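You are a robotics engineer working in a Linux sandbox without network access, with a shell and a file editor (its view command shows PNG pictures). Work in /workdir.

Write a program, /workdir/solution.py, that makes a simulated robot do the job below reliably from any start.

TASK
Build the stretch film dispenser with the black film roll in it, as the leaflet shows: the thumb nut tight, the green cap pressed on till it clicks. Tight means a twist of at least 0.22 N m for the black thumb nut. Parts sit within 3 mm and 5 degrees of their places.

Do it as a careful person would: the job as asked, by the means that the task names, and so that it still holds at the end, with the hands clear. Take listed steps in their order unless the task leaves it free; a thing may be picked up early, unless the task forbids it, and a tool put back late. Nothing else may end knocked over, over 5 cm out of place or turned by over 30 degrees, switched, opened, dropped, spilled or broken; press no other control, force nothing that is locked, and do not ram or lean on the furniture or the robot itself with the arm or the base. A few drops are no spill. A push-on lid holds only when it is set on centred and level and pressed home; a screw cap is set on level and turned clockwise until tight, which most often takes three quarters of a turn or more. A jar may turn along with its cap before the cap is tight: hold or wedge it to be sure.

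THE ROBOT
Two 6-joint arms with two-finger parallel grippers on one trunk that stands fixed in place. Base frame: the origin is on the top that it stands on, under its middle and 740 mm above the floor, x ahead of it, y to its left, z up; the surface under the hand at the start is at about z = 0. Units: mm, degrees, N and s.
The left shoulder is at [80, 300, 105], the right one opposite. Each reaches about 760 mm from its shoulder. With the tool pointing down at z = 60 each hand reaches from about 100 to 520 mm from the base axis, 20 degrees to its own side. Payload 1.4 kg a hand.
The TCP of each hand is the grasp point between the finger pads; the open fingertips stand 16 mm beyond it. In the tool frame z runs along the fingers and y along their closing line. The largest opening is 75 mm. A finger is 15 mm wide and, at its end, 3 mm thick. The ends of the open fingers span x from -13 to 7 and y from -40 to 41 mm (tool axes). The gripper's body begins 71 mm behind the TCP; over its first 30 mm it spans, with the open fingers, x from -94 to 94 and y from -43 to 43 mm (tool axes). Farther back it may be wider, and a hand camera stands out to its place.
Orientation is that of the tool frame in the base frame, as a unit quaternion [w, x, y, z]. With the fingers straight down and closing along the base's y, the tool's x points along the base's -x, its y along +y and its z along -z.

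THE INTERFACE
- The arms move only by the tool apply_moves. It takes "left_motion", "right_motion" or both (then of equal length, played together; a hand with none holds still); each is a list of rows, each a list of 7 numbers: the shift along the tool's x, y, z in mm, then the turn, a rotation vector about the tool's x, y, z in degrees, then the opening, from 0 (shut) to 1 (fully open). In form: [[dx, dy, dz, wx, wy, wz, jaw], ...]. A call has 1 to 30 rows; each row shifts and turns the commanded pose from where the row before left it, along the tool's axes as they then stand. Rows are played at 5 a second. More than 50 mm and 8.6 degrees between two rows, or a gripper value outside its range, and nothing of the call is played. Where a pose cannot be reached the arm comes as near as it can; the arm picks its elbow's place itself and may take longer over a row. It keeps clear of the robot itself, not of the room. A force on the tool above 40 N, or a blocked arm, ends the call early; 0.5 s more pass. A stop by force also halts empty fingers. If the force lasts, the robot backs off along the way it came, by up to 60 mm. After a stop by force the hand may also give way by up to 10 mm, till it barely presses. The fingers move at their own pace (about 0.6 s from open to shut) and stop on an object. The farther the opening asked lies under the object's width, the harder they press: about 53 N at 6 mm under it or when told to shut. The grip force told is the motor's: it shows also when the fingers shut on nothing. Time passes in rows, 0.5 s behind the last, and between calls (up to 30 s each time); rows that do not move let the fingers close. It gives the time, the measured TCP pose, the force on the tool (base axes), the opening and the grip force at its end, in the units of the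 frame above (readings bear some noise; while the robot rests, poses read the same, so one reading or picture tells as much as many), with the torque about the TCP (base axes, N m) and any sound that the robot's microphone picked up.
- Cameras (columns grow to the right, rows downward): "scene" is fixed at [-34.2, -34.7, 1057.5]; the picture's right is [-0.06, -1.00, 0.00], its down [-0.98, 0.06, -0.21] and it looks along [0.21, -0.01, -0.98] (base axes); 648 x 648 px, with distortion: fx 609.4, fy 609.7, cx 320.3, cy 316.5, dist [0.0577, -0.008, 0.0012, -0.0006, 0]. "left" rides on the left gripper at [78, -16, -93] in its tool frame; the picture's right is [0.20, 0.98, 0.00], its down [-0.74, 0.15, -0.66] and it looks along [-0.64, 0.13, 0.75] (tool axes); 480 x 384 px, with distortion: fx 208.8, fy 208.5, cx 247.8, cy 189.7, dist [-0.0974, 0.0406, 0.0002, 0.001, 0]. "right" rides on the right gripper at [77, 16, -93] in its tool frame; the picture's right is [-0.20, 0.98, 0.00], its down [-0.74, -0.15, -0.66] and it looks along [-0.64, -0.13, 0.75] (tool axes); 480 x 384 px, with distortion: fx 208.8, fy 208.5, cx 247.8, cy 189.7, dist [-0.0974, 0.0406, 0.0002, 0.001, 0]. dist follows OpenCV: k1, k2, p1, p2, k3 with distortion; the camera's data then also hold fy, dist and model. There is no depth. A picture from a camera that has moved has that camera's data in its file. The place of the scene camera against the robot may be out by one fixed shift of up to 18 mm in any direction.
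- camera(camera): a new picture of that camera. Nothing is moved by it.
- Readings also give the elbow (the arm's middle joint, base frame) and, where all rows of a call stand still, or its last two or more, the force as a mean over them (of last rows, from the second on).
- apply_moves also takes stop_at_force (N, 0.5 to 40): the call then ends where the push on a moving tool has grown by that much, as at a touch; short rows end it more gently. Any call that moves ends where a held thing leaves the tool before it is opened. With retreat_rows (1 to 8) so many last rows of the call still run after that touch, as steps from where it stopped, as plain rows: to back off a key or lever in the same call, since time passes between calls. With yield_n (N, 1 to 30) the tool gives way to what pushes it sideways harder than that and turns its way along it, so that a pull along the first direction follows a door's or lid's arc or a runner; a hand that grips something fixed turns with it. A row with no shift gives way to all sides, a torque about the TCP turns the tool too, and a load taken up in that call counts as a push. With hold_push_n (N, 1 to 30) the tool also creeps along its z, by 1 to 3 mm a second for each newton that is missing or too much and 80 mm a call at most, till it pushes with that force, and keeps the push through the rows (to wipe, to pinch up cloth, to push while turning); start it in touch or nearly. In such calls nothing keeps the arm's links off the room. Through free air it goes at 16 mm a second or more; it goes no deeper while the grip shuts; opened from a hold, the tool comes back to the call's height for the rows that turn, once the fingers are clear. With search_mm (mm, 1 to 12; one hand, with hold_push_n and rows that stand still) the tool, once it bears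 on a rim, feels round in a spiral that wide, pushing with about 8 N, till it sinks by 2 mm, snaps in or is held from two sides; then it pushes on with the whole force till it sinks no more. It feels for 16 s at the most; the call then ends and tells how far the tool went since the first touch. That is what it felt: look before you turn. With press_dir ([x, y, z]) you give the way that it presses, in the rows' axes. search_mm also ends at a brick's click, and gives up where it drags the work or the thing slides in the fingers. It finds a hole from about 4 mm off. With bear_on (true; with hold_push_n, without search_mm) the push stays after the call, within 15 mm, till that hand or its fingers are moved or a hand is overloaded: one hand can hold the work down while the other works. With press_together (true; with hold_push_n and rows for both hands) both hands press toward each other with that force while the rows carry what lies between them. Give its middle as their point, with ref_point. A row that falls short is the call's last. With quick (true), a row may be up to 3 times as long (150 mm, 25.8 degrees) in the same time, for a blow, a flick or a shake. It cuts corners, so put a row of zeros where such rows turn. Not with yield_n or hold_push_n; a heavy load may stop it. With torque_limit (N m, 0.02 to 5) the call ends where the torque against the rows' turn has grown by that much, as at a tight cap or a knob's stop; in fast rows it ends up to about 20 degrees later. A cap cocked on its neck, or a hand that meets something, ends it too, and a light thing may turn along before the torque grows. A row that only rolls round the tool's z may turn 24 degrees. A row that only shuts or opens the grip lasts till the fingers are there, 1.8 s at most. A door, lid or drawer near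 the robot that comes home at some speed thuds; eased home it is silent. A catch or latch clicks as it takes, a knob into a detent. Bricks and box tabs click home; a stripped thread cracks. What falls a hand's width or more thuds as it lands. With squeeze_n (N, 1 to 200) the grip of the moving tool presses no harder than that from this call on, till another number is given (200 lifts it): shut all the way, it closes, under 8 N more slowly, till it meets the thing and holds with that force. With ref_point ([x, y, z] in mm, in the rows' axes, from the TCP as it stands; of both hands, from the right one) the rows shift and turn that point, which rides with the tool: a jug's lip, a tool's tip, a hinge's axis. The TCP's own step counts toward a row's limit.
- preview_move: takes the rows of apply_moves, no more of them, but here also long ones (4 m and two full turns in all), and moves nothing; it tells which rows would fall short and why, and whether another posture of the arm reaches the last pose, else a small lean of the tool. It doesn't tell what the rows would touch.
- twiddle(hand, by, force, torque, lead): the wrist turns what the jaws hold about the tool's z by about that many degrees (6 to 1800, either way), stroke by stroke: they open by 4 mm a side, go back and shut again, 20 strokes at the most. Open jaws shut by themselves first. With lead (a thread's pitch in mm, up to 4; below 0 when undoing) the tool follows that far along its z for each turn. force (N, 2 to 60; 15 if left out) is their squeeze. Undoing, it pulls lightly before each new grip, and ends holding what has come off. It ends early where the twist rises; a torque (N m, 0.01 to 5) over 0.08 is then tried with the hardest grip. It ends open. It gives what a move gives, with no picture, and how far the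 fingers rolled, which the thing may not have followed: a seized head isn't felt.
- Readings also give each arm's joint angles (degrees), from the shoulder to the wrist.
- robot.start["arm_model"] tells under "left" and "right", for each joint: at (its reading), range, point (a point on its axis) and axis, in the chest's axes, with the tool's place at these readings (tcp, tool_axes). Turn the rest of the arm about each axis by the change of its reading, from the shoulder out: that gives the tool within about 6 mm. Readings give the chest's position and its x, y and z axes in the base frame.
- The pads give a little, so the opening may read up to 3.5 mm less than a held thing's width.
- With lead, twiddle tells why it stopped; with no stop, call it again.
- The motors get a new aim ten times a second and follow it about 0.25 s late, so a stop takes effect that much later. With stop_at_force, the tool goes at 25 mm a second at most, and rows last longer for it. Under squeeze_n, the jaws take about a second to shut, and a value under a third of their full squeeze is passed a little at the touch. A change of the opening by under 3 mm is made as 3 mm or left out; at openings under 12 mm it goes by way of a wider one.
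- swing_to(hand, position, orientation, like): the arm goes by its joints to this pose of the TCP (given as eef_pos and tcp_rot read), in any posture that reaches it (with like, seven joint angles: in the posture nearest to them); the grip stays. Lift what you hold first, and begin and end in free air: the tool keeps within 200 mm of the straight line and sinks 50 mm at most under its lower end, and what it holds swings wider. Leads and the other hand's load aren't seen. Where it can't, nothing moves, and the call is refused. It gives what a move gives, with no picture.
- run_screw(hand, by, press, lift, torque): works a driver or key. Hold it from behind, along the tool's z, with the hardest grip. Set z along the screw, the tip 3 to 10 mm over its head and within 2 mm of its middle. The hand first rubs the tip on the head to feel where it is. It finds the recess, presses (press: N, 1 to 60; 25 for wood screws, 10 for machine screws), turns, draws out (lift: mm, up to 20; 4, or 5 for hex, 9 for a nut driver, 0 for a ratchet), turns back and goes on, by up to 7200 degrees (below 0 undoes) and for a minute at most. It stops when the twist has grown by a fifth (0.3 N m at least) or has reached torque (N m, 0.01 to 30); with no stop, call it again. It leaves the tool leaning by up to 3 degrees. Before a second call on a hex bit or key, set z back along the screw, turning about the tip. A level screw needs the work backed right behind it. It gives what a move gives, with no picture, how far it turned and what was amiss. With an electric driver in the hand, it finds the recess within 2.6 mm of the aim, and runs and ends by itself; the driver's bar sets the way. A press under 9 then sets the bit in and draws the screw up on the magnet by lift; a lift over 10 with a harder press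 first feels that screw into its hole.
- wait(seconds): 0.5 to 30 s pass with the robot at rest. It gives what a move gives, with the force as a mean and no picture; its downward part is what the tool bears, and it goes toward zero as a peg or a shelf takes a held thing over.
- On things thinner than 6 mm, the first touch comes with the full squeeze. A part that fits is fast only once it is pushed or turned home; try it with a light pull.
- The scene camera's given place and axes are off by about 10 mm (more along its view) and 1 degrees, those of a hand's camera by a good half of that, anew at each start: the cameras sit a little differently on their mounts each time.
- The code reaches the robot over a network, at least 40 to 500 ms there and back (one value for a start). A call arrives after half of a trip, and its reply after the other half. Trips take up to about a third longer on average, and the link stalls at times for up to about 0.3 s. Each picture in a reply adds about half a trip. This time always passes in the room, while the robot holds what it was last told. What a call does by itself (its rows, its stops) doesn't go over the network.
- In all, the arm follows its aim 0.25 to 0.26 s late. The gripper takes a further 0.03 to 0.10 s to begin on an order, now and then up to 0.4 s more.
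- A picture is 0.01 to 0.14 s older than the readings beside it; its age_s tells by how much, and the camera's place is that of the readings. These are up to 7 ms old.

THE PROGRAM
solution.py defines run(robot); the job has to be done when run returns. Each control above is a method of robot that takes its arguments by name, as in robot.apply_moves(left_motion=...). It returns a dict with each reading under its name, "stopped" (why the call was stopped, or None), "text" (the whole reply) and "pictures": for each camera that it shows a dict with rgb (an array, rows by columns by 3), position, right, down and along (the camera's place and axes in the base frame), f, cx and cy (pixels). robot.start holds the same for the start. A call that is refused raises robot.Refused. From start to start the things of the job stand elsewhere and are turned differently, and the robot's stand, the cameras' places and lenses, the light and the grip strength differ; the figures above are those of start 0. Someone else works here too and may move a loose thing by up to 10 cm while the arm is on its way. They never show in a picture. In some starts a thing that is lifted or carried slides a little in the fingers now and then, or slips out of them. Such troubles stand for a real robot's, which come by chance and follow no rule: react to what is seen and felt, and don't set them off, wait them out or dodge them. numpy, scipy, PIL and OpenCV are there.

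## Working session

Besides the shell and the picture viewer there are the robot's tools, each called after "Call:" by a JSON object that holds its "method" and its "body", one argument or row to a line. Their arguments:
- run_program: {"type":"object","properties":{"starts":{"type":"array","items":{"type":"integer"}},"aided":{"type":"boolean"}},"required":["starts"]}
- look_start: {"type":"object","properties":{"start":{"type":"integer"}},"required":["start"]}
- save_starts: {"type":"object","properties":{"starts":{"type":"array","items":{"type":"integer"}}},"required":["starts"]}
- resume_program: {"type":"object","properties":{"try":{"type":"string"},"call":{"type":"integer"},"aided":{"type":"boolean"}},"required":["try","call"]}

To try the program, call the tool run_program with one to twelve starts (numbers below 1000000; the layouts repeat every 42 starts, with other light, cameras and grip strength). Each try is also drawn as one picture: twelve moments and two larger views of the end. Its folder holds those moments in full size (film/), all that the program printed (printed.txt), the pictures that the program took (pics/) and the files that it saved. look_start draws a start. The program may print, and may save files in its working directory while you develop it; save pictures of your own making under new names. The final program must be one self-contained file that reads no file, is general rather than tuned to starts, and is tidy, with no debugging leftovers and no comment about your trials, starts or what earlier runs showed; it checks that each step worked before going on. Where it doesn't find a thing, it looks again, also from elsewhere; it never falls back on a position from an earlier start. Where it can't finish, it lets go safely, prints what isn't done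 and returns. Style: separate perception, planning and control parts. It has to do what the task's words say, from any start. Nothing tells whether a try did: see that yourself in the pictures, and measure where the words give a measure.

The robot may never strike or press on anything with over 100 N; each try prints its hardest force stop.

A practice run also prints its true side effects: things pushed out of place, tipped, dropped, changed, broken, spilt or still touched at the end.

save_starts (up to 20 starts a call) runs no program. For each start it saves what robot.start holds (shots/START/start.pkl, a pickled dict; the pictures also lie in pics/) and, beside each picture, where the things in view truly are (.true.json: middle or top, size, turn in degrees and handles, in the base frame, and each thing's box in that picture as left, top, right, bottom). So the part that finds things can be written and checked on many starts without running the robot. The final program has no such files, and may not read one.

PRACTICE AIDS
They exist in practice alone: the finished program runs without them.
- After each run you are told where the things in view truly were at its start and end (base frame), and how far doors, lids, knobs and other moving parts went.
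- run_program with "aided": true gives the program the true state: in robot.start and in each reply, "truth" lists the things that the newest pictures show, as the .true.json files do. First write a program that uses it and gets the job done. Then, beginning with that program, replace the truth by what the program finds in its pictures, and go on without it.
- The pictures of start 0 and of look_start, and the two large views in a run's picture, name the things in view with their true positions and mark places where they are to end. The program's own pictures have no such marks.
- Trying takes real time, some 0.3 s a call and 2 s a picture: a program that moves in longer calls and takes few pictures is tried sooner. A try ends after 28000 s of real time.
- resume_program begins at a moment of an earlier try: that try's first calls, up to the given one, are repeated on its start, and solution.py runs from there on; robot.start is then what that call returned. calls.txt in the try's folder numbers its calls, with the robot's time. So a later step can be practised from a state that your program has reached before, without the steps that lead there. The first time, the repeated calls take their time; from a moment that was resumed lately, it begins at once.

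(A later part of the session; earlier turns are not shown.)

Call:
{"method": "run_program", "body": {
  "starts": [7,10,14,17,21,22,26,33],
  "aided": true
}}

```text
start 7: the program ran to its end; ended at 1059 s after 745 calls; force stops 0; side effects: none; picture: runs/041_start7/film.png
truly, at the start (base frame, mm): cork brake disc middle [168.0, 104.0, 5.0], turned 44.0 degrees; yellow core plug middle [415.0, 208.0, 14.0], turned 111.0 degrees; black film roll middle [501.0, 188.0, 53.0], turned -170.0 degrees; red core plug middle [112.0, -11.0, 18.0], turned -8.0 degrees; white guide roller middle [388.0, -245.0, 69.0], turned -90.0 degrees; bridge bar middle [328.0, -195.0, 23.0], turned -84.0 degrees; brass collar middle [430.0, -4.0, 6.0], turned 93.0 degrees; black thumb nut middle [294.0, -359.0, 10.0], turned -161.0 degrees; green end cap middle [199.0, -118.0, 9.0], turned -137.0 degrees; amber shade middle [395.0, 290.0, 43.0], turned 90.0 degrees; amber shade middle [445.0, 370.0, 43.0], turned 90.0 degrees; amber shade middle [345.0, 370.0, 43.0], turned 90.0 degrees; silver knob middle [280.0, 300.0, 9.0], turned 90.0 degrees; silver knob middle [260.0, 370.0, 9.0], turned 90.0 degrees; brass sleeve middle [435.0, 485.0, 15.0], turned 90.0 degrees; brass sleeve middle [435.0, 570.0, 15.0], turned 90.0 degrees
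truly, at the end (base frame, mm): cork brake disc middle [305.0, 57.0, 23.0], turned 20.0 degrees; yellow core plug middle [306.0, 58.0, 42.0], turned 19.0 degrees; black film roll middle [306.0, 58.0, 90.0], turned 156.0 degrees; red core plug middle [305.0, 58.0, 143.0], turned -96.0 degrees; white guide roller middle [306.0, -27.0, 99.0], turned -53.0 degrees; bridge bar middle [306.0, 15.0, 166.0], turned -90.0 degrees; brass collar middle [305.0, 58.0, 177.0], turned 93.0 degrees; black thumb nut middle [305.0, 58.0, 193.0], turned -122.0 degrees; green end cap middle [305.0, -27.0, 180.0], turned -117.0 degrees; amber shade middle [345.0, 370.0, 43.0], turned 90.0 degrees; silver knob middle [260.0, 370.0, 9.0], turned 90.0 degrees; amber shade middle [395.0, 290.0, 43.0], turned 90.0 degrees; silver knob middle [280.0, 300.0, 9.0], turned 90.0 degrees; amber shade middle [445.0, 370.0, 43.0], turned 90.0 degrees; brass sleeve middle [435.0, 485.0, 15.0], turned 90.0 degrees; table lamp base middle [310.0, 570.0, 41.0], turned -90.0 degrees
The dispenser is built.
real 802 cpu 155 robot 1059

start 10: the program ran to its end; ended at 1136 s after 731 calls; force stops 0; side effects: none; picture: runs/041_start10/film.png
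truly, at the start (base frame, mm): cork brake disc middle [315.0, 324.0, 5.0], turned 146.0 degrees; yellow core plug middle [170.0, 146.0, 14.0], turned -109.0 degrees; black film roll middle [429.0, 253.0, 53.0], turned 40.0 degrees; red core plug middle [464.0, 139.0, 18.0], turned -15.0 degrees; white guide roller middle [388.0, -145.0, 69.0], turned -90.0 degrees; bridge bar middle [330.0, -100.0, 23.0], turned -90.0 degrees; brass collar middle [441.0, 57.0, 6.0], turned -77.0 degrees; black thumb nut middle [561.0, -78.0, 10.0], turned -15.0 degrees; green end cap middle [103.0, -45.0, 9.0], turned 12.0 degrees; amber shade middle [395.0, 390.0, 43.0], turned 90.0 degrees; silver knob middle [280.0, 400.0, 9.0], turned 90.0 degrees; amber shade middle [445.0, 470.0, 43.0], turned 90.0 degrees; amber shade middle [345.0, 470.0, 43.0], turned 90.0 degrees; dispenser base middle [305.0, 115.0, 98.0], turned -90.0 degrees; blue plug middle [367.0, -495.0, 7.0], turned -90.0 degrees; silver knob middle [260.0, 470.0, 9.0], turned 90.0 degrees
truly, at the end (base frame, mm): cork brake disc middle [305.0, 157.0, 23.0], turned 103.0 degrees; yellow core plug middle [306.0, 157.0, 42.0], turned -33.0 degrees; black film roll middle [306.0, 157.0, 90.0], turned 12.0 degrees; red core plug middle [305.0, 157.0, 143.0], turned 15.0 degrees; white guide roller middle [306.0, 72.0, 99.0], turned -58.0 degrees; bridge bar middle [306.0, 115.0, 166.0], turned -90.0 degrees; brass collar middle [306.0, 157.0, 177.0], turned 14.0 degrees; black thumb nut middle [305.0, 158.0, 193.0], turned -25.0 degrees; green end cap middle [305.0, 73.0, 180.0], turned 92.0 degrees; amber shade middle [395.0, 390.0, 43.0], turned 90.0 degrees; amber shade middle [345.0, 470.0, 43.0], turned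 90.0 degrees; silver knob middle [280.0, 400.0, 9.0], turned 90.0 degrees; silver knob middle [260.0, 470.0, 9.0], turned 90.0 degrees; amber shade middle [445.0, 470.0, 43.0], turned 90.0 degrees; blue plug middle [367.0, -495.0, 7.0], turned -90.0 degrees; dispenser base middle [305.0, 115.0, 98.0], turned -90.0 degrees
The dispenser is built.
real 773 cpu 130 robot 1136

start 14: the program ran to its end; ended at 1026 s after 662 calls; force stops 0; side effects: none; picture: runs/041_start14/film.png
truly, at the start (base frame, mm): cork brake disc middle [79.0, 132.0, 5.0], turned 127.0 degrees; yellow core plug middle [275.0, 176.0, 14.0], turned 10.0 degrees; black film roll middle [180.0, 95.0, 53.0], turned 9.0 degrees; red core plug middle [411.0, 192.0, 18.0], turned 177.0 degrees; white guide roller middle [388.0, -245.0, 69.0], turned -90.0 degrees; bridge bar middle [340.0, -195.0, 23.0], turned -95.0 degrees; brass collar middle [432.0, 54.0, 6.0], turned 169.0 degrees; black thumb nut middle [210.0, -297.0, 10.0], turned -50.0 degrees; green end cap middle [394.0, -203.0, 17.0], turned 131.0 degrees; amber shade middle [395.0, 290.0, 43.0], turned 90.0 degrees; amber shade middle [445.0, 370.0, 43.0], turned 90.0 degrees; amber shade middle [345.0, 370.0, 43.0], turned 90.0 degrees; silver knob middle [280.0, 300.0, 9.0], turned 90.0 degrees; brass sleeve middle [435.0, 485.0, 15.0], turned 90.0 degrees; brass sleeve middle [435.0, 570.0, 15.0], turned 90.0 degrees; table lamp base middle [310.0, 570.0, 41.0], turned -90.0 degrees
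truly, at the end (base frame, mm): cork brake disc middle [305.0, 58.0, 23.0], turned 66.0 degrees; yellow core plug middle [306.0, 58.0, 42.0], turned 13.0 degrees; black film roll middle [305.0, 58.0, 90.0], turned 13.0 degrees; red core plug middle [306.0, 58.0, 143.0], turned 59.0 degrees; white guide roller middle [306.0, -28.0, 99.0], turned -57.0 degrees; bridge bar middle [305.0, 15.0, 166.0], turned -90.0 degrees; brass collar middle [305.0, 57.0, 177.0], turned -128.0 degrees; black thumb nut middle [305.0, 58.0, 193.0], turned -58.0 degrees; green end cap middle [394.0, -203.0, 17.0], turned 131.0 degrees; amber shade middle [345.0, 370.0, 43.0], turned 90.0 degrees; silver knob middle [260.0, 370.0, 9.0], turned 90.0 degrees; silver knob middle [280.0, 300.0, 9.0], turned 90.0 degrees; amber shade middle [395.0, 290.0, 43.0], turned 90.0 degrees; amber shade middle [445.0, 370.0, 43.0], turned 90.0 degrees; table lamp base middle [310.0, 570.0, 41.0], turned -90.0 degrees; brass sleeve middle [435.0, 485.0, 15.0], turned 90.0 degrees
Setback: the green end cap is not to be seen
Setback: the green end cap is not to be seen
Setback: the green end cap is not to be seen
Not done: green end cap
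real 742 cpu 134 robot 1025

start 17: the program ran to its end; ended at 1108 s after 765 calls; force stops 0; side effects: none; picture: runs/041_start17/film.png
truly, at the start (base frame, mm): cork brake disc middle [489.0, 275.0, 5.0], turned 101.0 degrees; yellow core plug middle [244.0, 231.0, 14.0], turned 8.0 degrees; black film roll middle [458.0, 99.0, 53.0], turned -130.0 degrees; red core plug middle [423.0, -13.0, 18.0], turned 107.0 degrees; white guide roller middle [388.0, -195.0, 69.0], turned -90.0 degrees; bridge bar middle [336.0, -147.0, 23.0], turned -91.0 degrees; brass collar middle [378.0, 210.0, 6.0], turned 50.0 degrees; black thumb nut middle [238.0, -271.0, 10.0], turned -151.0 degrees; green end cap middle [252.0, -93.0, 17.0], turned -42.0 degrees; amber shade middle [395.0, 340.0, 43.0], turned 90.0 degrees; amber shade middle [445.0, 420.0, 43.0], turned 90.0 degrees; amber shade middle [345.0, 420.0, 43.0], turned 90.0 degrees; silver knob middle [280.0, 350.0, 9.0], turned 90.0 degrees; silver knob middle [260.0, 420.0, 9.0], turned 90.0 degrees; brass sleeve middle [435.0, 535.0, 15.0], turned 90.0 degrees; dispenser base middle [305.0, 65.0, 98.0], turned -90.0 degrees
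truly, at the end (base frame, mm): cork brake disc middle [305.0, 107.0, 23.0], turned -179.0 degrees; yellow core plug middle [305.0, 107.0, 42.0], turned -48.0 degrees; black film roll middle [306.0, 107.0, 90.0], turned -125.0 degrees; red core plug middle [306.0, 107.0, 143.0], turned 172.0 degrees; white guide roller middle [305.0, 23.0, 99.0], turned -54.0 degrees; bridge bar middle [305.0, 66.0, 166.0], turned -89.0 degrees; brass collar middle [306.0, 107.0, 177.0], turned 27.0 degrees; black thumb nut middle [305.0, 108.0, 193.0], turned -100.0 degrees; green end cap middle [305.0, 23.0, 180.0], turned -36.0 degrees; amber shade middle [345.0, 420.0, 43.0], turned 90.0 degrees; amber shade middle [395.0, 340.0, 43.0], turned 90.0 degrees; silver knob middle [280.0, 350.0, 9.0], turned 90.0 degrees; silver knob middle [260.0, 420.0, 9.0], turned 90.0 degrees; amber shade middle [445.0, 420.0, 43.0], turned 90.0 degrees; blue plug middle [367.0, -545.0, 7.0], turned -90.0 degrees; brass sleeve middle [435.0, 535.0, 15.0], turned 90.0 degrees
The dispenser is built.
real 779 cpu 142 robot 1108

start 21: the program ran to its end; ended at 1143 s after 769 calls; force stops 0; side effects: none; picture: runs/041_start21/film.png
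truly, at the start (base frame, mm): cork brake disc middle [352.0, 291.0, 5.0], turned 124.0 degrees; yellow core plug middle [145.0, 185.0, 14.0], turned 2.0 degrees; black film roll middle [468.0, 164.0, 53.0], turned -36.0 degrees; red core plug middle [477.0, 8.0, 18.0], turned 171.0 degrees; white guide roller middle [388.0, -145.0, 69.0], turned -90.0 degrees; bridge bar middle [330.0, -100.0, 23.0], turned -90.0 degrees; brass collar middle [288.0, -29.0, 14.0], turned 179.0 degrees; black thumb nut middle [118.0, -75.0, 10.0], turned 85.0 degrees; green end cap middle [266.0, -284.0, 9.0], turned -145.0 degrees; amber shade middle [395.0, 390.0, 43.0], turned 90.0 degrees; silver knob middle [280.0, 400.0, 9.0], turned 90.0 degrees; amber shade middle [445.0, 470.0, 43.0], turned 90.0 degrees; amber shade middle [345.0, 470.0, 43.0], turned 90.0 degrees; dispenser base middle [305.0, 115.0, 98.0], turned -90.0 degrees; blue plug middle [367.0, -495.0, 7.0], turned -90.0 degrees; silver knob middle [260.0, 470.0, 9.0], turned 90.0 degrees
truly, at the end (base frame, mm): cork brake disc middle [305.0, 157.0, 23.0], turned 65.0 degrees; yellow core plug middle [305.0, 157.0, 42.0], turned -14.0 degrees; black film roll middle [305.0, 157.0, 90.0], turned -48.0 degrees; red core plug middle [305.0, 157.0, 143.0], turned 140.0 degrees; white guide roller middle [306.0, 72.0, 99.0], turned -60.0 degrees; bridge bar middle [305.0, 114.0, 166.0], turned -90.0 degrees; brass collar middle [305.0, 157.0, 177.0], turned 150.0 degrees; black thumb nut middle [305.0, 158.0, 193.0], turned 106.0 degrees; green end cap middle [305.0, 73.0, 180.0], turned -80.0 degrees; amber shade middle [345.0, 470.0, 43.0], turned 90.0 degrees; silver knob middle [280.0, 400.0, 9.0], turned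 90.0 degrees; amber shade middle [395.0, 390.0, 43.0], turned 90.0 degrees; silver knob middle [260.0, 470.0, 9.0], turned 90.0 degrees; amber shade middle [445.0, 470.0, 43.0], turned 90.0 degrees; blue plug middle [367.0, -495.0, 7.0], turned -90.0 degrees; dispenser base middle [305.0, 115.0, 98.0], turned -90.0 degrees
Setback: the black film roll is not where it was
Setback: stopped in row 2 (left hand): the held thing left the tool; the commanded pose is now the measured one
The dispenser is built.
real 812 cpu 157 robot 1143

start 22: the program ran to its end; ended at 1196 s after 777 calls; force stops 0; side effects: none; picture: runs/041_start22/film.png
truly, at the start (base frame, mm): cork brake disc middle [142.0, -128.0, 5.0], turned 151.0 degrees; yellow core plug middle [153.0, 33.0, 14.0], turned -21.0 degrees; black film roll middle [345.0, 203.0, 53.0], turned 92.0 degrees; red core plug middle [190.0, 252.0, 18.0], turned 103.0 degrees; white guide roller middle [388.0, -245.0, 69.0], turned -90.0 degrees; bridge bar middle [330.0, -200.0, 23.0], turned -90.0 degrees; brass collar middle [341.0, -360.0, 6.0], turned 78.0 degrees; black thumb nut middle [165.0, -242.0, 10.0], turned -172.0 degrees; green end cap middle [480.0, -41.0, 9.0], turned 40.0 degrees; amber shade middle [395.0, 290.0, 43.0], turned 90.0 degrees; amber shade middle [445.0, 370.0, 43.0], turned 90.0 degrees; amber shade middle [345.0, 370.0, 43.0], turned 90.0 degrees; silver knob middle [280.0, 300.0, 9.0], turned 90.0 degrees; brass sleeve middle [435.0, 485.0, 15.0], turned 90.0 degrees; brass sleeve middle [435.0, 570.0, 15.0], turned 90.0 degrees; table lamp base middle [310.0, 570.0, 41.0], turned -90.0 degrees
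truly, at the end (base frame, mm): cork brake disc middle [305.0, 57.0, 23.0], turned -174.0 degrees; yellow core plug middle [305.0, 57.0, 42.0], turned 14.0 degrees; black film roll middle [306.0, 57.0, 90.0], turned 67.0 degrees; red core plug middle [305.0, 57.0, 143.0], turned 79.0 degrees; white guide roller middle [305.0, -28.0, 99.0], turned -54.0 degrees; bridge bar middle [305.0, 15.0, 166.0], turned -90.0 degrees; brass collar middle [305.0, 58.0, 177.0], turned 143.0 degrees; black thumb nut middle [305.0, 58.0, 193.0], turned -129.0 degrees; green end cap middle [305.0, -27.0, 182.0], turned 17.0 degrees; amber shade middle [345.0, 370.0, 43.0], turned 90.0 degrees; silver knob middle [260.0, 370.0, 9.0], turned 90.0 degrees; silver knob middle [280.0, 300.0, 9.0], turned 90.0 degrees; amber shade middle [395.0, 290.0, 43.0], turned 90.0 degrees; amber shade middle [445.0, 370.0, 43.0], turned 90.0 degrees; table lamp base middle [310.0, 570.0, 41.0], turned -90.0 degrees; blue plug middle [367.0, -595.0, 7.0], turned -90.0 degrees
The dispenser is built.
real 795 cpu 124 robot 1196

start 26: the program ran to its end; ended at 1365 s after 838 calls; force stops 0; side effects: none; picture: runs/041_start26/film.png
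truly, at the start (base frame, mm): cork brake disc middle [120.0, 128.0, 5.0], turned -143.0 degrees; yellow core plug middle [428.0, 75.0, 14.0], turned 29.0 degrees; black film roll middle [149.0, -1.0, 53.0], turned 99.0 degrees; red core plug middle [434.0, -11.0, 18.0], turned 86.0 degrees; white guide roller middle [388.0, -245.0, 69.0], turned -90.0 degrees; bridge bar middle [330.0, -200.0, 23.0], turned -90.0 degrees; brass collar middle [269.0, -111.0, 10.0], turned 7.0 degrees; black thumb nut middle [369.0, -329.0, 10.0], turned -38.0 degrees; green end cap middle [188.0, -119.0, 9.0], turned 0.0 degrees; amber shade middle [395.0, 290.0, 43.0], turned 90.0 degrees; amber shade middle [445.0, 370.0, 43.0], turned 90.0 degrees; amber shade middle [345.0, 370.0, 43.0], turned 90.0 degrees; silver knob middle [280.0, 300.0, 9.0], turned 90.0 degrees; silver knob middle [260.0, 370.0, 9.0], turned 90.0 degrees; brass sleeve middle [435.0, 485.0, 15.0], turned 90.0 degrees; brass sleeve middle [435.0, 570.0, 15.0], turned 90.0 degrees
truly, at the end (base frame, mm): cork brake disc middle [305.0, 57.0, 23.0], turned 119.0 degrees; yellow core plug middle [305.0, 57.0, 42.0], turned 34.0 degrees; black film roll middle [305.0, 56.0, 90.0], turned 134.0 degrees; red core plug middle [305.0, 57.0, 143.0], turned 146.0 degrees; white guide roller middle [305.0, -28.0, 99.0], turned -54.0 degrees; bridge bar middle [304.0, 15.0, 166.0], turned -90.0 degrees; brass collar middle [305.0, 58.0, 177.0], turned 102.0 degrees; black thumb nut middle [305.0, 58.0, 193.0], turned -33.0 degrees; green end cap middle [305.0, -27.0, 180.0], turned 20.0 degrees; amber shade middle [345.0, 370.0, 43.0], turned 90.0 degrees; silver knob middle [260.0, 370.0, 9.0], turned 90.0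 degrees; silver knob middle [280.0, 300.0, 9.0], turned 90.0 degrees; amber shade middle [395.0, 290.0, 43.0], turned 90.0 degrees; amber shade middle [445.0, 370.0, 43.0], turned 90.0 degrees; table lamp base middle [310.0, 570.0, 41.0], turned -90.0 degrees; blue plug middle [367.0, -595.0, 7.0], turned -90.0 degrees
Setback: something holds the right hand up
The dispenser is built.
real 865 cpu 161 robot 1364

start 33: the program ran to its end; ended at 1065 s after 655 calls; force stops 0; side effects: none; picture: runs/041_start33/film.png
truly, at the start (base frame, mm): cork brake disc middle [156.0, 26.0, 5.0], turned -178.0 degrees; yellow core plug middle [222.0, 155.0, 14.0], turned -166.0 degrees; black film roll middle [441.0, 105.0, 53.0], turned -149.0 degrees; red core plug middle [481.0, 5.0, 18.0], turned 77.0 degrees; white guide roller middle [388.0, -295.0, 69.0], turned -88.0 degrees; bridge bar middle [330.0, -250.0, 23.0], turned -90.0 degrees; brass collar middle [266.0, -332.0, 11.0], turned -26.0 degrees; black thumb nut middle [499.0, -243.0, 10.0], turned -82.0 degrees; green end cap middle [488.0, -60.0, 9.0], turned -91.0 degrees; amber shade middle [445.0, 320.0, 43.0], turned 90.0 degrees; amber shade middle [395.0, 240.0, 43.0], turned 90.0 degrees; amber shade middle [345.0, 320.0, 43.0], turned 90.0 degrees; silver knob middle [280.0, 250.0, 9.0], turned 90.0 degrees; silver knob middle [260.0, 320.0, 9.0], turned 90.0 degrees; brass sleeve middle [435.0, 435.0, 15.0], turned 90.0 degrees; brass sleeve middle [435.0, 520.0, 15.0], turned 90.0 degrees
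truly, at the end (base frame, mm): yellow core plug middle [305.0, 8.0, 42.0], turned 115.0 degrees; black film roll middle [154.0, -1.0, 53.0], turned 170.0 degrees; red core plug middle [481.0, 5.0, 18.0], turned 77.0 degrees; white guide roller middle [388.0, -295.0, 69.0], turned -88.0 degrees; bridge bar middle [330.0, -250.0, 23.0], turned -90.0 degrees; brass collar middle [266.0, -332.0, 11.0], turned -26.0 degrees; black thumb nut middle [499.0, -243.0, 10.0], turned -82.0 degrees; green end cap middle [488.0, -60.0, 9.0], turned -91.0 degrees; amber shade middle [345.0, 320.0, 43.0], turned 90.0 degrees; silver knob middle [260.0, 320.0, 9.0], turned 90.0 degrees; amber shade middle [445.0, 320.0, 43.0], turned 90.0 degrees; amber shade middle [395.0, 240.0, 43.0], turned 90.0 degrees; silver knob middle [280.0, 250.0, 9.0], turned 90.0 degrees; table lamp base middle [310.0, 520.0, 41.0], turned -90.0 degrees; brass sleeve middle [435.0, 435.0, 15.0], turned 90.0 degrees; brass sleeve middle [435.0, 520.0, 15.0], turned 90.0 degrees
Setback: something holds the left hand up
Setback: something holds the left hand up
Setback: something holds the left hand up
Setback: something holds the left hand up
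Setback: something holds the left hand up
Not done: black film roll, red core plug, white guide roller, bridge bar, brass collar, black thumb nut, green end cap
real 658 cpu 157 robot 1065
```

```bash
cd /workdir; grep -h "lag\|SETBACK" runs/041_start{7,10,14,17,21,22,26}/log.txt | cut -c1-130 | head -50; echo; ./lg 041_start33 130 330 | grep -v veto
```

```text
 213   307     lag [-1.9 -2.9 13.6]
 604   922 plan_fetch SETBACK the green end cap is not to be seen
 604   922 reach_for SETBACK the green end cap is not to be seen
 604   922 take SETBACK the green end cap is not to be seen
 639   983 plan_fetch SETBACK the green end cap is not to be seen
 639   983 reach_for SETBACK the green end cap is not to be seen
 639   983 take SETBACK the green end cap is not to be seen
 662  1025 plan_fetch SETBACK the green end cap is not to be seen
 662  1025 reach_for SETBACK the green end cap is not to be seen
 662  1025 take SETBACK the green end cap is not to be seen
 148   221 reach_for SETBACK the black film roll is not where it was
 148   221 take SETBACK the black film roll is not where it was
 201   330 take SETBACK stopped in row 2 (left hand): the held thing left the tool; the commanded pose is now the measured one
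 265   400     lag [13.1 -0.2  0.6]
 277   414     lag [18.3 -1.4  4.7]
 286   424 align SETBACK something holds the right hand up
 286   424 thread SETBACK something holds the right hand up
 439   670     lag [12.9 -2.8  3.6]
 502   756     lag [12.8  1.3  1.9]
 513   767     lag [18.8 -0.3  2.8]
 626   939     lag [14.8 -4.1  0.2]

 148 250 set_down 1s
 182 321 #17 find_fixtures True [302.4 -32.9] 1 9.1s
 189 346 #18 measure yellow NONEtruth [-148. 33.] z0.0 tilt0 0.9s
 189 346 #19 find_parts roll[426. 111.]64 roller[390. -294.]79 red[480. 9.]84 yellow[153. -3.]83 nut[498. -240.]71 cap[486. -54.]57 bar[336. -252.]81 collar[267. -336.]54 10.8s
 189 346 recover 26s
 190 346 plan_fetch yellow left cost 0.2 tilt 30 head -75 gap 75 1s
 194 367 #20 examine yellow moved [-2.1 -0.7 3.5] lean 0 sup 0.86 rel [-151.5 29.3] truth [-148. 33.] z0.0 tilt0 0.8s
 195 367 plan_fetch yellow left cost 0.2 tilt 30 head -75 gap 75 0s
 198 371 #21 examine yellow moved [-0.9 -0.3 0.1] lean 0 sup 0.84 rel [-152.4 29.] truth [-148. 33.] z0.0 tilt0 0.4s
 204 378 #22 examine yellow moved [-0.2 0.5 0.6] lean 0 sup 0.90 rel [-152.7 29.6] truth [-148. 33.] z0.0 tilt0 0.2s
 212 387 reach_for at [-1.4 0.7 8.5] 3s
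 216 395 take gap 56.8 3s
 222 404 #23 follow_base right True [-2.2 -0.1 -0.2] 0.1s
 222 404 bring_over Mounting(cost=0.3, yaw=40, release=115) ['left', 'right'] 0s
 224 404 #24 measure yellow moved [-0.6 -1.4 0.8] in base [-1.1 41.8 216.3] axis [1. -0.5] sup 0.72 truth [-2. 42.] z214.0 tilt0 0.5s
 225 406 lower to 210.0 in base [-2.5 43.6 208.6] axis [0.8 -0.4] 0s
 227 406 #25 measure yellow moved [-0.3 1. 0.2] in base [-3.1 44.4 208.8] axis [0.1 0.2] sup 0.79 truth [-3. 44.] z207.0 tilt0 0.6s
 234 415 lag [13.3 -2.5 2.6]
 236 415 #26 measure yellow moved [0.9 0.3 0.2] in base [-1.1 43.4 202.2] axis [0.2 -0.] sup 0.79 truth [-1. 43.] z200.0 tilt0 0.4s
 241 422 align SETBACK something holds the left hand up
 241 422 thread SETBACK something holds the left hand up
 264 450 set_down 0s
 288 492 #27 find_fixtures True [302.6 -33.] 1 3.9s
 296 514 #28 measure yellow moved [-0.4 -0.3 -15.] in base [-0.5 42.7 13.] axis [-0.2 -0.1] sup 0.46 truth [-149. 32.] z0.0 tilt0 0.7s
 296 514 #29 find_parts roll[426. 111.]66 roller[390. -294.]78 red[480. 9.]82 yellow[153. 3.]68 nut[501. -240.]70 cap[489. -54.]56 bar[336. -252.]84 collar[270. -336.]60 6.9s
 296 514 recover 14s
 297 514 plan_fetch yellow right cost 0.2 tilt 30 head 75 gap 75 1s
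 300 530 #30 examine yellow moved [-3.3 -6.4 2.9] lean 0 sup 0.86 rel [-153. 29.4] truth [-149. 32.] z0.0 tilt0 0.5s
 301 530 plan_fetch yellow right cost 0.2 tilt 30 head 75 gap 75 0s
 303 532 #31 examine yellow moved [0.5 -0. 0.2] lean 0 sup 0.90 rel [-152.5 29.4] truth [-149. 32.] z0.0 tilt0 0.7s
 307 537 #32 examine yellow moved [-0.9 0.4 0.6] lean 0 sup 0.89 rel [-153.5 29.8] truth [-149. 32.] z0.0 tilt0 0.3s
 314 546 reach_for at [0.5 -0.7 8.6] 3s
 318 554 take gap 56.6 3s
 322 560 #33 follow_base left True [0.1 -1.7 0.] 0.1s
 322 560 bring_over Mounting(cost=0.3, yaw=140, release=115) ['right', 'left'] 1s
 324 560 #34 measure yellow moved [0.1 0.5 0.3] in base [2.3 43.8 215.2] axis [-0.5 -0.1] sup 0.79 truth [2. 44.] z213.0 tilt0 0.8s
 325 563 lower to 210.0 in base [0.1 43. 210.2] axis [-0.1 -0.2] 0s
 327 563 #35 measure yellow moved [0.4 -0.1 -0.2] in base [0.5 42.9 210.] axis [-0.2 -0.1] sup 0.81 truth [1. 43.] z208.0 tilt1 0.8s
```

```bash
cd /workdir && ./lg 041_start22 690 | grep -v veto; echo; ./lg 041_start21 125 230 | grep -v veto
```

```text
 694 1082 >> ['left_motion'] ['stopped in row 3 (left hand): the torque grew by the amount asked; the commanded pose is now the measured one']
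 697 1085 #95 measure nut moved [0.9 0.6 -0.1] in base [0.2 43. 183.5] axis [-0.2 -0.5] sup 0.72 truth [0. 43.] z183.0 tilt0 0.9s
 698 1087 tighten 24s
 698 1087 attempt =========== nut True 36s
 702 1092 plan_fetch cap right cost 0.6 tilt 32 head 30 gap 36 0s
 706 1100 #96 examine cap moved [-5.2 -0.3 -1.4] lean 0 sup 0.62 rel [171.2 -57.5] truth [175. -56.] z0.0 tilt0 5.5s
 708 1100 plan_fetch cap right cost 0.6 tilt 25 head 75 gap 36 0s
 713 1117 #97 examine cap moved [1.3 2. -2.8] lean 0 sup 0.81 rel [172.5 -55.5] truth [175. -56.] z0.0 tilt0 0.4s
 719 1123 #98 examine cap moved [0.4 1.5 -1.6] lean 0 sup 0.76 rel [173. -53.8] truth [175. -56.] z0.0 tilt0 0.2s
 721 1126 reach_for at [0.1 -0.5 9.5] 7s
 725 1134 take gap 16.5 7s
 732 1145 #99 follow_base left True [-0.6 -3.3 -1.6] 0.2s
 732 1145 bring_over Mounting(cost=0.0, yaw=140, release=172) ['right', 'left'] 0s
 734 1145 #100 measure cap moved [1. -0.9 1.4] in base [2. -41.8 216.3] axis [-0.7 -0.6] sup 0.86 truth [2. -41.] z215.0 tilt1 0.7s
 735 1148 lower to 194.0 in base [-0.2 -42.6 191.9] axis [-0.3 -0.3] 0s
 737 1148 #101 measure cap moved [-0.1 -0.6 0.5] in base [-0.2 -43.5 192.4] axis [-0.9 -0.7] sup 0.90 truth [0. -42.] z191.0 tilt2 0.5s
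 746 1156 #102 measure cap moved [-0.1 -0.1 0.6] in base [-0.6 -43.6 186.9] axis [-0.1 0.1] sup 0.81 truth [0. -42.] z185.0 tilt3 0.5s
 753 1164 align (0, 0) off [-0.1 -0.6 -2.6] 1s
 756 1168 thread foot 174.7 1s
 758 1170 lower to 172 in base [0.5 -44.5 174.5] axis [-0.8 -0.4] 0s
 762 1173 #103 measure cap moved [0.6 0.2 0.9] in base [0.3 -42.8 172.9] axis [0.1 -0.2] sup 0.85 truth [0. -42.] z173.0 tilt0 0.4s
 767 1181 #104 measure cap moved [0.6 0.2 0.6] in base [0.1 -43.1 173.5] axis [-0.1 -0.2] sup 0.81 truth [0. -42.] z173.0 tilt0 0.2s
 773 1188 >> ['right_motion'] ['heard: snap']
 775 1190 press 0s
 775 1190 attempt =========== cap True 10s

 128 194 lower to 115 in base [0.5 43.1 113.2] axis [-0.5 0.1] 0s
 132 198 #17 measure yellow moved [0.1 -0.2 1.2] in base [-0.1 42.9 29.2] axis [-0.1 -0.1] sup 0.95 truth [0. 42.] z28.0 tilt0 1.0s
 132 198 attempt =========== yellow True 11s
 136 207 plan_fetch roll left cost 0.4 tilt 38 head -30 gap 74 1s
 141 214 #18 examine roll moved [8. -2.1 -0.2] lean 0 sup 0.78 rel [163.4 48.6] truth [163. 49.] z0.0 tilt0 0.5s
 142 214 plan_fetch roll left cost 0.4 tilt 38 head -30 gap 74 1s
 144 217 #19 examine roll moved [0.1 0.3 -0.4] lean 0 sup 0.79 rel [163.7 48.8] truth [163. 49.] z0.0 tilt0 0.5s
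 148 221 #20 examine roll NONEtruth [103. 122.] z0.0 tilt0 6.0s
 148 221 reach_for SETBACK the black film roll is not where it was
 148 221 take SETBACK the black film roll is not where it was
 183 291 #21 find_fixtures True [316.4 117.7] 0 10.2s
 183 291 #22 find_parts roll[411. 240.]56 roller[402. -144.]76 red[489. 9.]87 nut[129. -75.]82 cap[276. -288.]32 bar[345. -99.]74 collar[300. -27.]80 8.7s
 183 291 recover 19s
 184 291 plan_fetch roll left cost 0.3 tilt 38 head -15 gap 74 0s
 188 316 #23 examine roll moved [8.8 1.1 -0.2] lean 0 sup 0.86 rel [103.5 123.4] truth [103. 122.] z0.0 tilt0 0.2s
 189 316 plan_fetch roll left cost 0.3 tilt 38 head -15 gap 74 0s
 191 318 #24 examine roll moved [0.1 0.8 -0.2] lean 0 sup 0.82 rel [103.7 124.2] truth [103. 122.] z0.0 tilt0 0.2s
 196 322 #25 examine roll moved [-0.4 0.3 0.6] lean 0 sup 0.74 rel [103.2 124.5] truth [103. 122.] z0.0 tilt0 0.2s
 198 325 reach_for at [-0.6 0. 86.2] 2s
 201 330 >> ['left_motion'] ['stopped in row 2 (left hand): the held thing left the tool; the commanded pose is now the measured one']
 201 330 take SETBACK stopped in row 2 (left hand): the held thing left the tool; the commanded pose is now the measured one
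 227 369 #26 find_fixtures True [316.2 117.7] 0 4.0s
 227 369 #27 find_parts roll[411. 237.]58 roller[402. -144.]76 red[492. 9.]87 nut[129. -75.]85 cap[279. -285.]33 bar[348. -99.]82 collar[300. -27.]82 6.2s
 227 369 recover 10s
 229 369 plan_fetch roll left cost 0.3 tilt 38 head 0 gap 74 0s
```

```bash
cd /workdir && ls && wc -l src/*.py && ls runs | tail -20 && cat src/s6*.py
```

```text
__pycache__
a1.py
a2.py
a3.py
a4.py
a5.py
a6.py
a7.py
a8.py
bound.pkl
build.py
bundle.py
c1.py
c2.py
c3.py
c4.py
c5.py
c6.py
c7.py
c8.py
c9.py
cal0.pkl
cal_a.pkl
cal_b.pkl
cal_boot.pkl
cal_c.pkl
cal_d.pkl
cal_e.pkl
cal_f.pkl
colours.pkl
dbg.py
dev.py
dims.py
e1.py
ed.py
hooks.py
keep
lg
lib.py
mont.py
pics
runs
shots
solution.py
src
src_old
st2.py
start0
stats.py
t.py
t1.py
t2.py
t3.py
t4.py
t5.py
t6.py
t7.py
t8.py
t9.py
u1.py
u2.py
u3.py
v
vis.py
w1.py
w2.py
w3.py
w4.py
w5.py
xp.py
   192 src/s0_geometry.py
   379 src/s1_models.py
   217 src/s2_vision.py
   243 src/s3_calibration.py
   304 src/s4_search.py
   285 src/s5_planning.py
   133 src/s6_control.py
   444 src/s7_job.py
  2197 total
033_start0
034_start0
035_start0
036_start0
036_start1
036_start2
037_start1
038_start1
039_start3
039_start4
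040_start5
040_start6
041_start10
041_start14
041_start17
041_start21
041_start22
041_start26
041_start33
041_start7
from s5_planning import *  # BUILD: drop

# ======================================================================================
# Control: moving the hands to true poses
# ======================================================================================


class Setback(Exception):
    """A step did not go as planned."""


class Rig:
    """The robot, its latest readings and its calibration. All goals are true poses of a tool.

    Rows act on the commanded pose, which the soft arm trails. Rows that start from the measured pose therefore
    take up that lag; while the hand bears on something they have to start from the last goal instead.
    """

    ROWS_PER_CALL = 30
    ASTRAY, HELD_UP = 30.0, 22.0

    def __init__(self, robot):
        self.robot = robot
        self.chains = {side: Chain(robot.start, side) for side in SIDES}
        self.calibration = Calibration(self.chains)
        self.opening = {side: FULL_GAP for side in SIDES}
        self.lag = {side: np.zeros(3) for side in SIDES}
        self.stance, self.sounds = {}, []
        self.take(robot.start)

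    def take(self, reply):
        self.stance = {side: Stance(pose(reply[side + "_eef_pos"],
                                         Rotation.from_quat(np.roll(reply[side + "_tcp_rot"], -1)).as_matrix()),
                                    np.array(reply[side + "_joint angles"])[Chain.JOINTS],
                                    reply[side + "_finger_gap"]) for side in SIDES}
        self.sounds += [line for line in reply.get("text", "").splitlines() if line.startswith("heard")]

    def heard(self, sound):
        return any(sound in line for line in self.sounds)

    def tool(self, side):
        return self.calibration.tool(side, self.stance)

    def gap(self, side):
        return self.stance[side].gap

    def picture(self, name):
        return View(name, self.robot.camera(camera=name)["pictures"][name], self.stance)

    def reading_for(self, side, goal):
        """What the tool's pose reads when it truly is at the goal."""
        return inverse(self.calibration.arm_error(side, self.chains[side].solve(goal))) @ goal

    def rows(self, side, goals, stride, start, swing=7.0):
        rows, last = [], self.stance[side].frame if start is None else self.reading_for(side, start)
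        for goal in (self.reading_for(side, goal) for goal in goals):
            step = untwist(inverse(last) @ goal)
            count = int(np.ceil(max(np.linalg.norm(step[:3]) / stride, np.linalg.norm(step[3:]) / swing, 0.01)))
            frames = [between(last, goal, k / count) for k in range(count + 1)]
            rows += [untwist(inverse(a) @ b) for a, b in zip(frames, frames[1:])]
            last = goal
        return rows

    def allows(self, side, goals):
        """Whether the robot would go through some poses without meeting itself or an end of a joint."""
        frames = [self.stance[side].frame] + [self.reading_for(side, goal) for goal in goals]
        motion = [[*map(float, untwist(inverse(a) @ b)), 1.0] for a, b in zip(frames, frames[1:])]
        try:
            return "fall short" not in self.robot.preview_move(**{side + "_motion": motion})["text"]
        except self.robot.Refused:
            return False

    def play(self, side, rows, **options):
        """Plays rows of shifts and turns, and tells why they were stopped, if they were."""
        for first in range(0, len(rows), self.ROWS_PER_CALL):
            motion = [[*map(float, row), self.opening[side] / FULL_GAP] for row in rows[first:first + self.ROWS_PER_CALL]]
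            try:
                reply = self.robot.apply_moves(**{side + "_motion": motion}, **options)
            except self.robot.Refused as refusal:
                return str(refusal)
            self.take(reply)
            if reply["stopped"]:
                return reply["stopped"]
        return None

    def move(self, side, *goals, stride=30.0, start=None, **options):
        """Moves through some poses, keeping count of how much more the hand lags than it last did in free air."""
        lead = 0 if start is None else self.tool(side)[:3, 3] - start[:3, 3]
        stop = self.play(side, self.rows(side, goals, stride, start), **options)
        self.lag[side] = np.zeros(3) if stop else self.lag[side] + lead + (goals[-1] - self.tool(side))[:3, 3]
        return stop

    def push(self, side, *goals, stride=5.0, start=None):
        """A move that may end against something."""
        stop = self.move(side, *goals, stride=stride, start=start)
        if stop:
            raise Setback(stop)

    def go(self, side, *goals, stride=30.0):
        """A move through free air."""
        self.push(side, *goals, stride=stride)
        if self.miss(side, goals[-1]) > self.ASTRAY:
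            self.relax(side, goals[-1])
            raise Setback(f"the {side} hand did not get where it was sent")
        if self.miss(side, goals[-1]) > 5:
            self.push(side, goals[-1], stride=stride)
        if self.miss(side, goals[-1]) <= 5:
            self.lag[side] = np.zeros(3)

    def relax(self, side, goal):
        """Gives up a goal that the hand has not reached, so that it pushes no longer."""
        self.push(side, self.tool(side), stride=10, start=goal)

    def miss(self, side, goal):
        return np.linalg.norm(self.tool(side)[:3, 3] - goal[:3, 3])

    def settle(self, side, goal, point=PAD, tolerance=0.8, tries=4):
        """Corrects the tool's pose till a point of it is where the goal puts it."""
        for _ in range(tries):
            tool = self.tool(side)
            error = carry(goal, point) - carry(tool, point)
            askew = np.linalg.norm(untwist(inverse(tool) @ goal)[3:])
            if np.hypot(*error[:2]) < tolerance and abs(error[2]) < 1.2 and askew < 1.5:
                break
            self.push(side, goal, stride=10)
            if np.linalg.norm(self.lag[side]) > self.HELD_UP:
                self.push(side, shifted(self.tool(side), -self.lag[side]), stride=10)
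                raise Setback(f"something holds the {side} hand up")

    def set_gap(self, side, gap):
        if gap != self.opening[side]:
            self.opening[side] = gap
            self.play(side, np.zeros((3, 6)))
```

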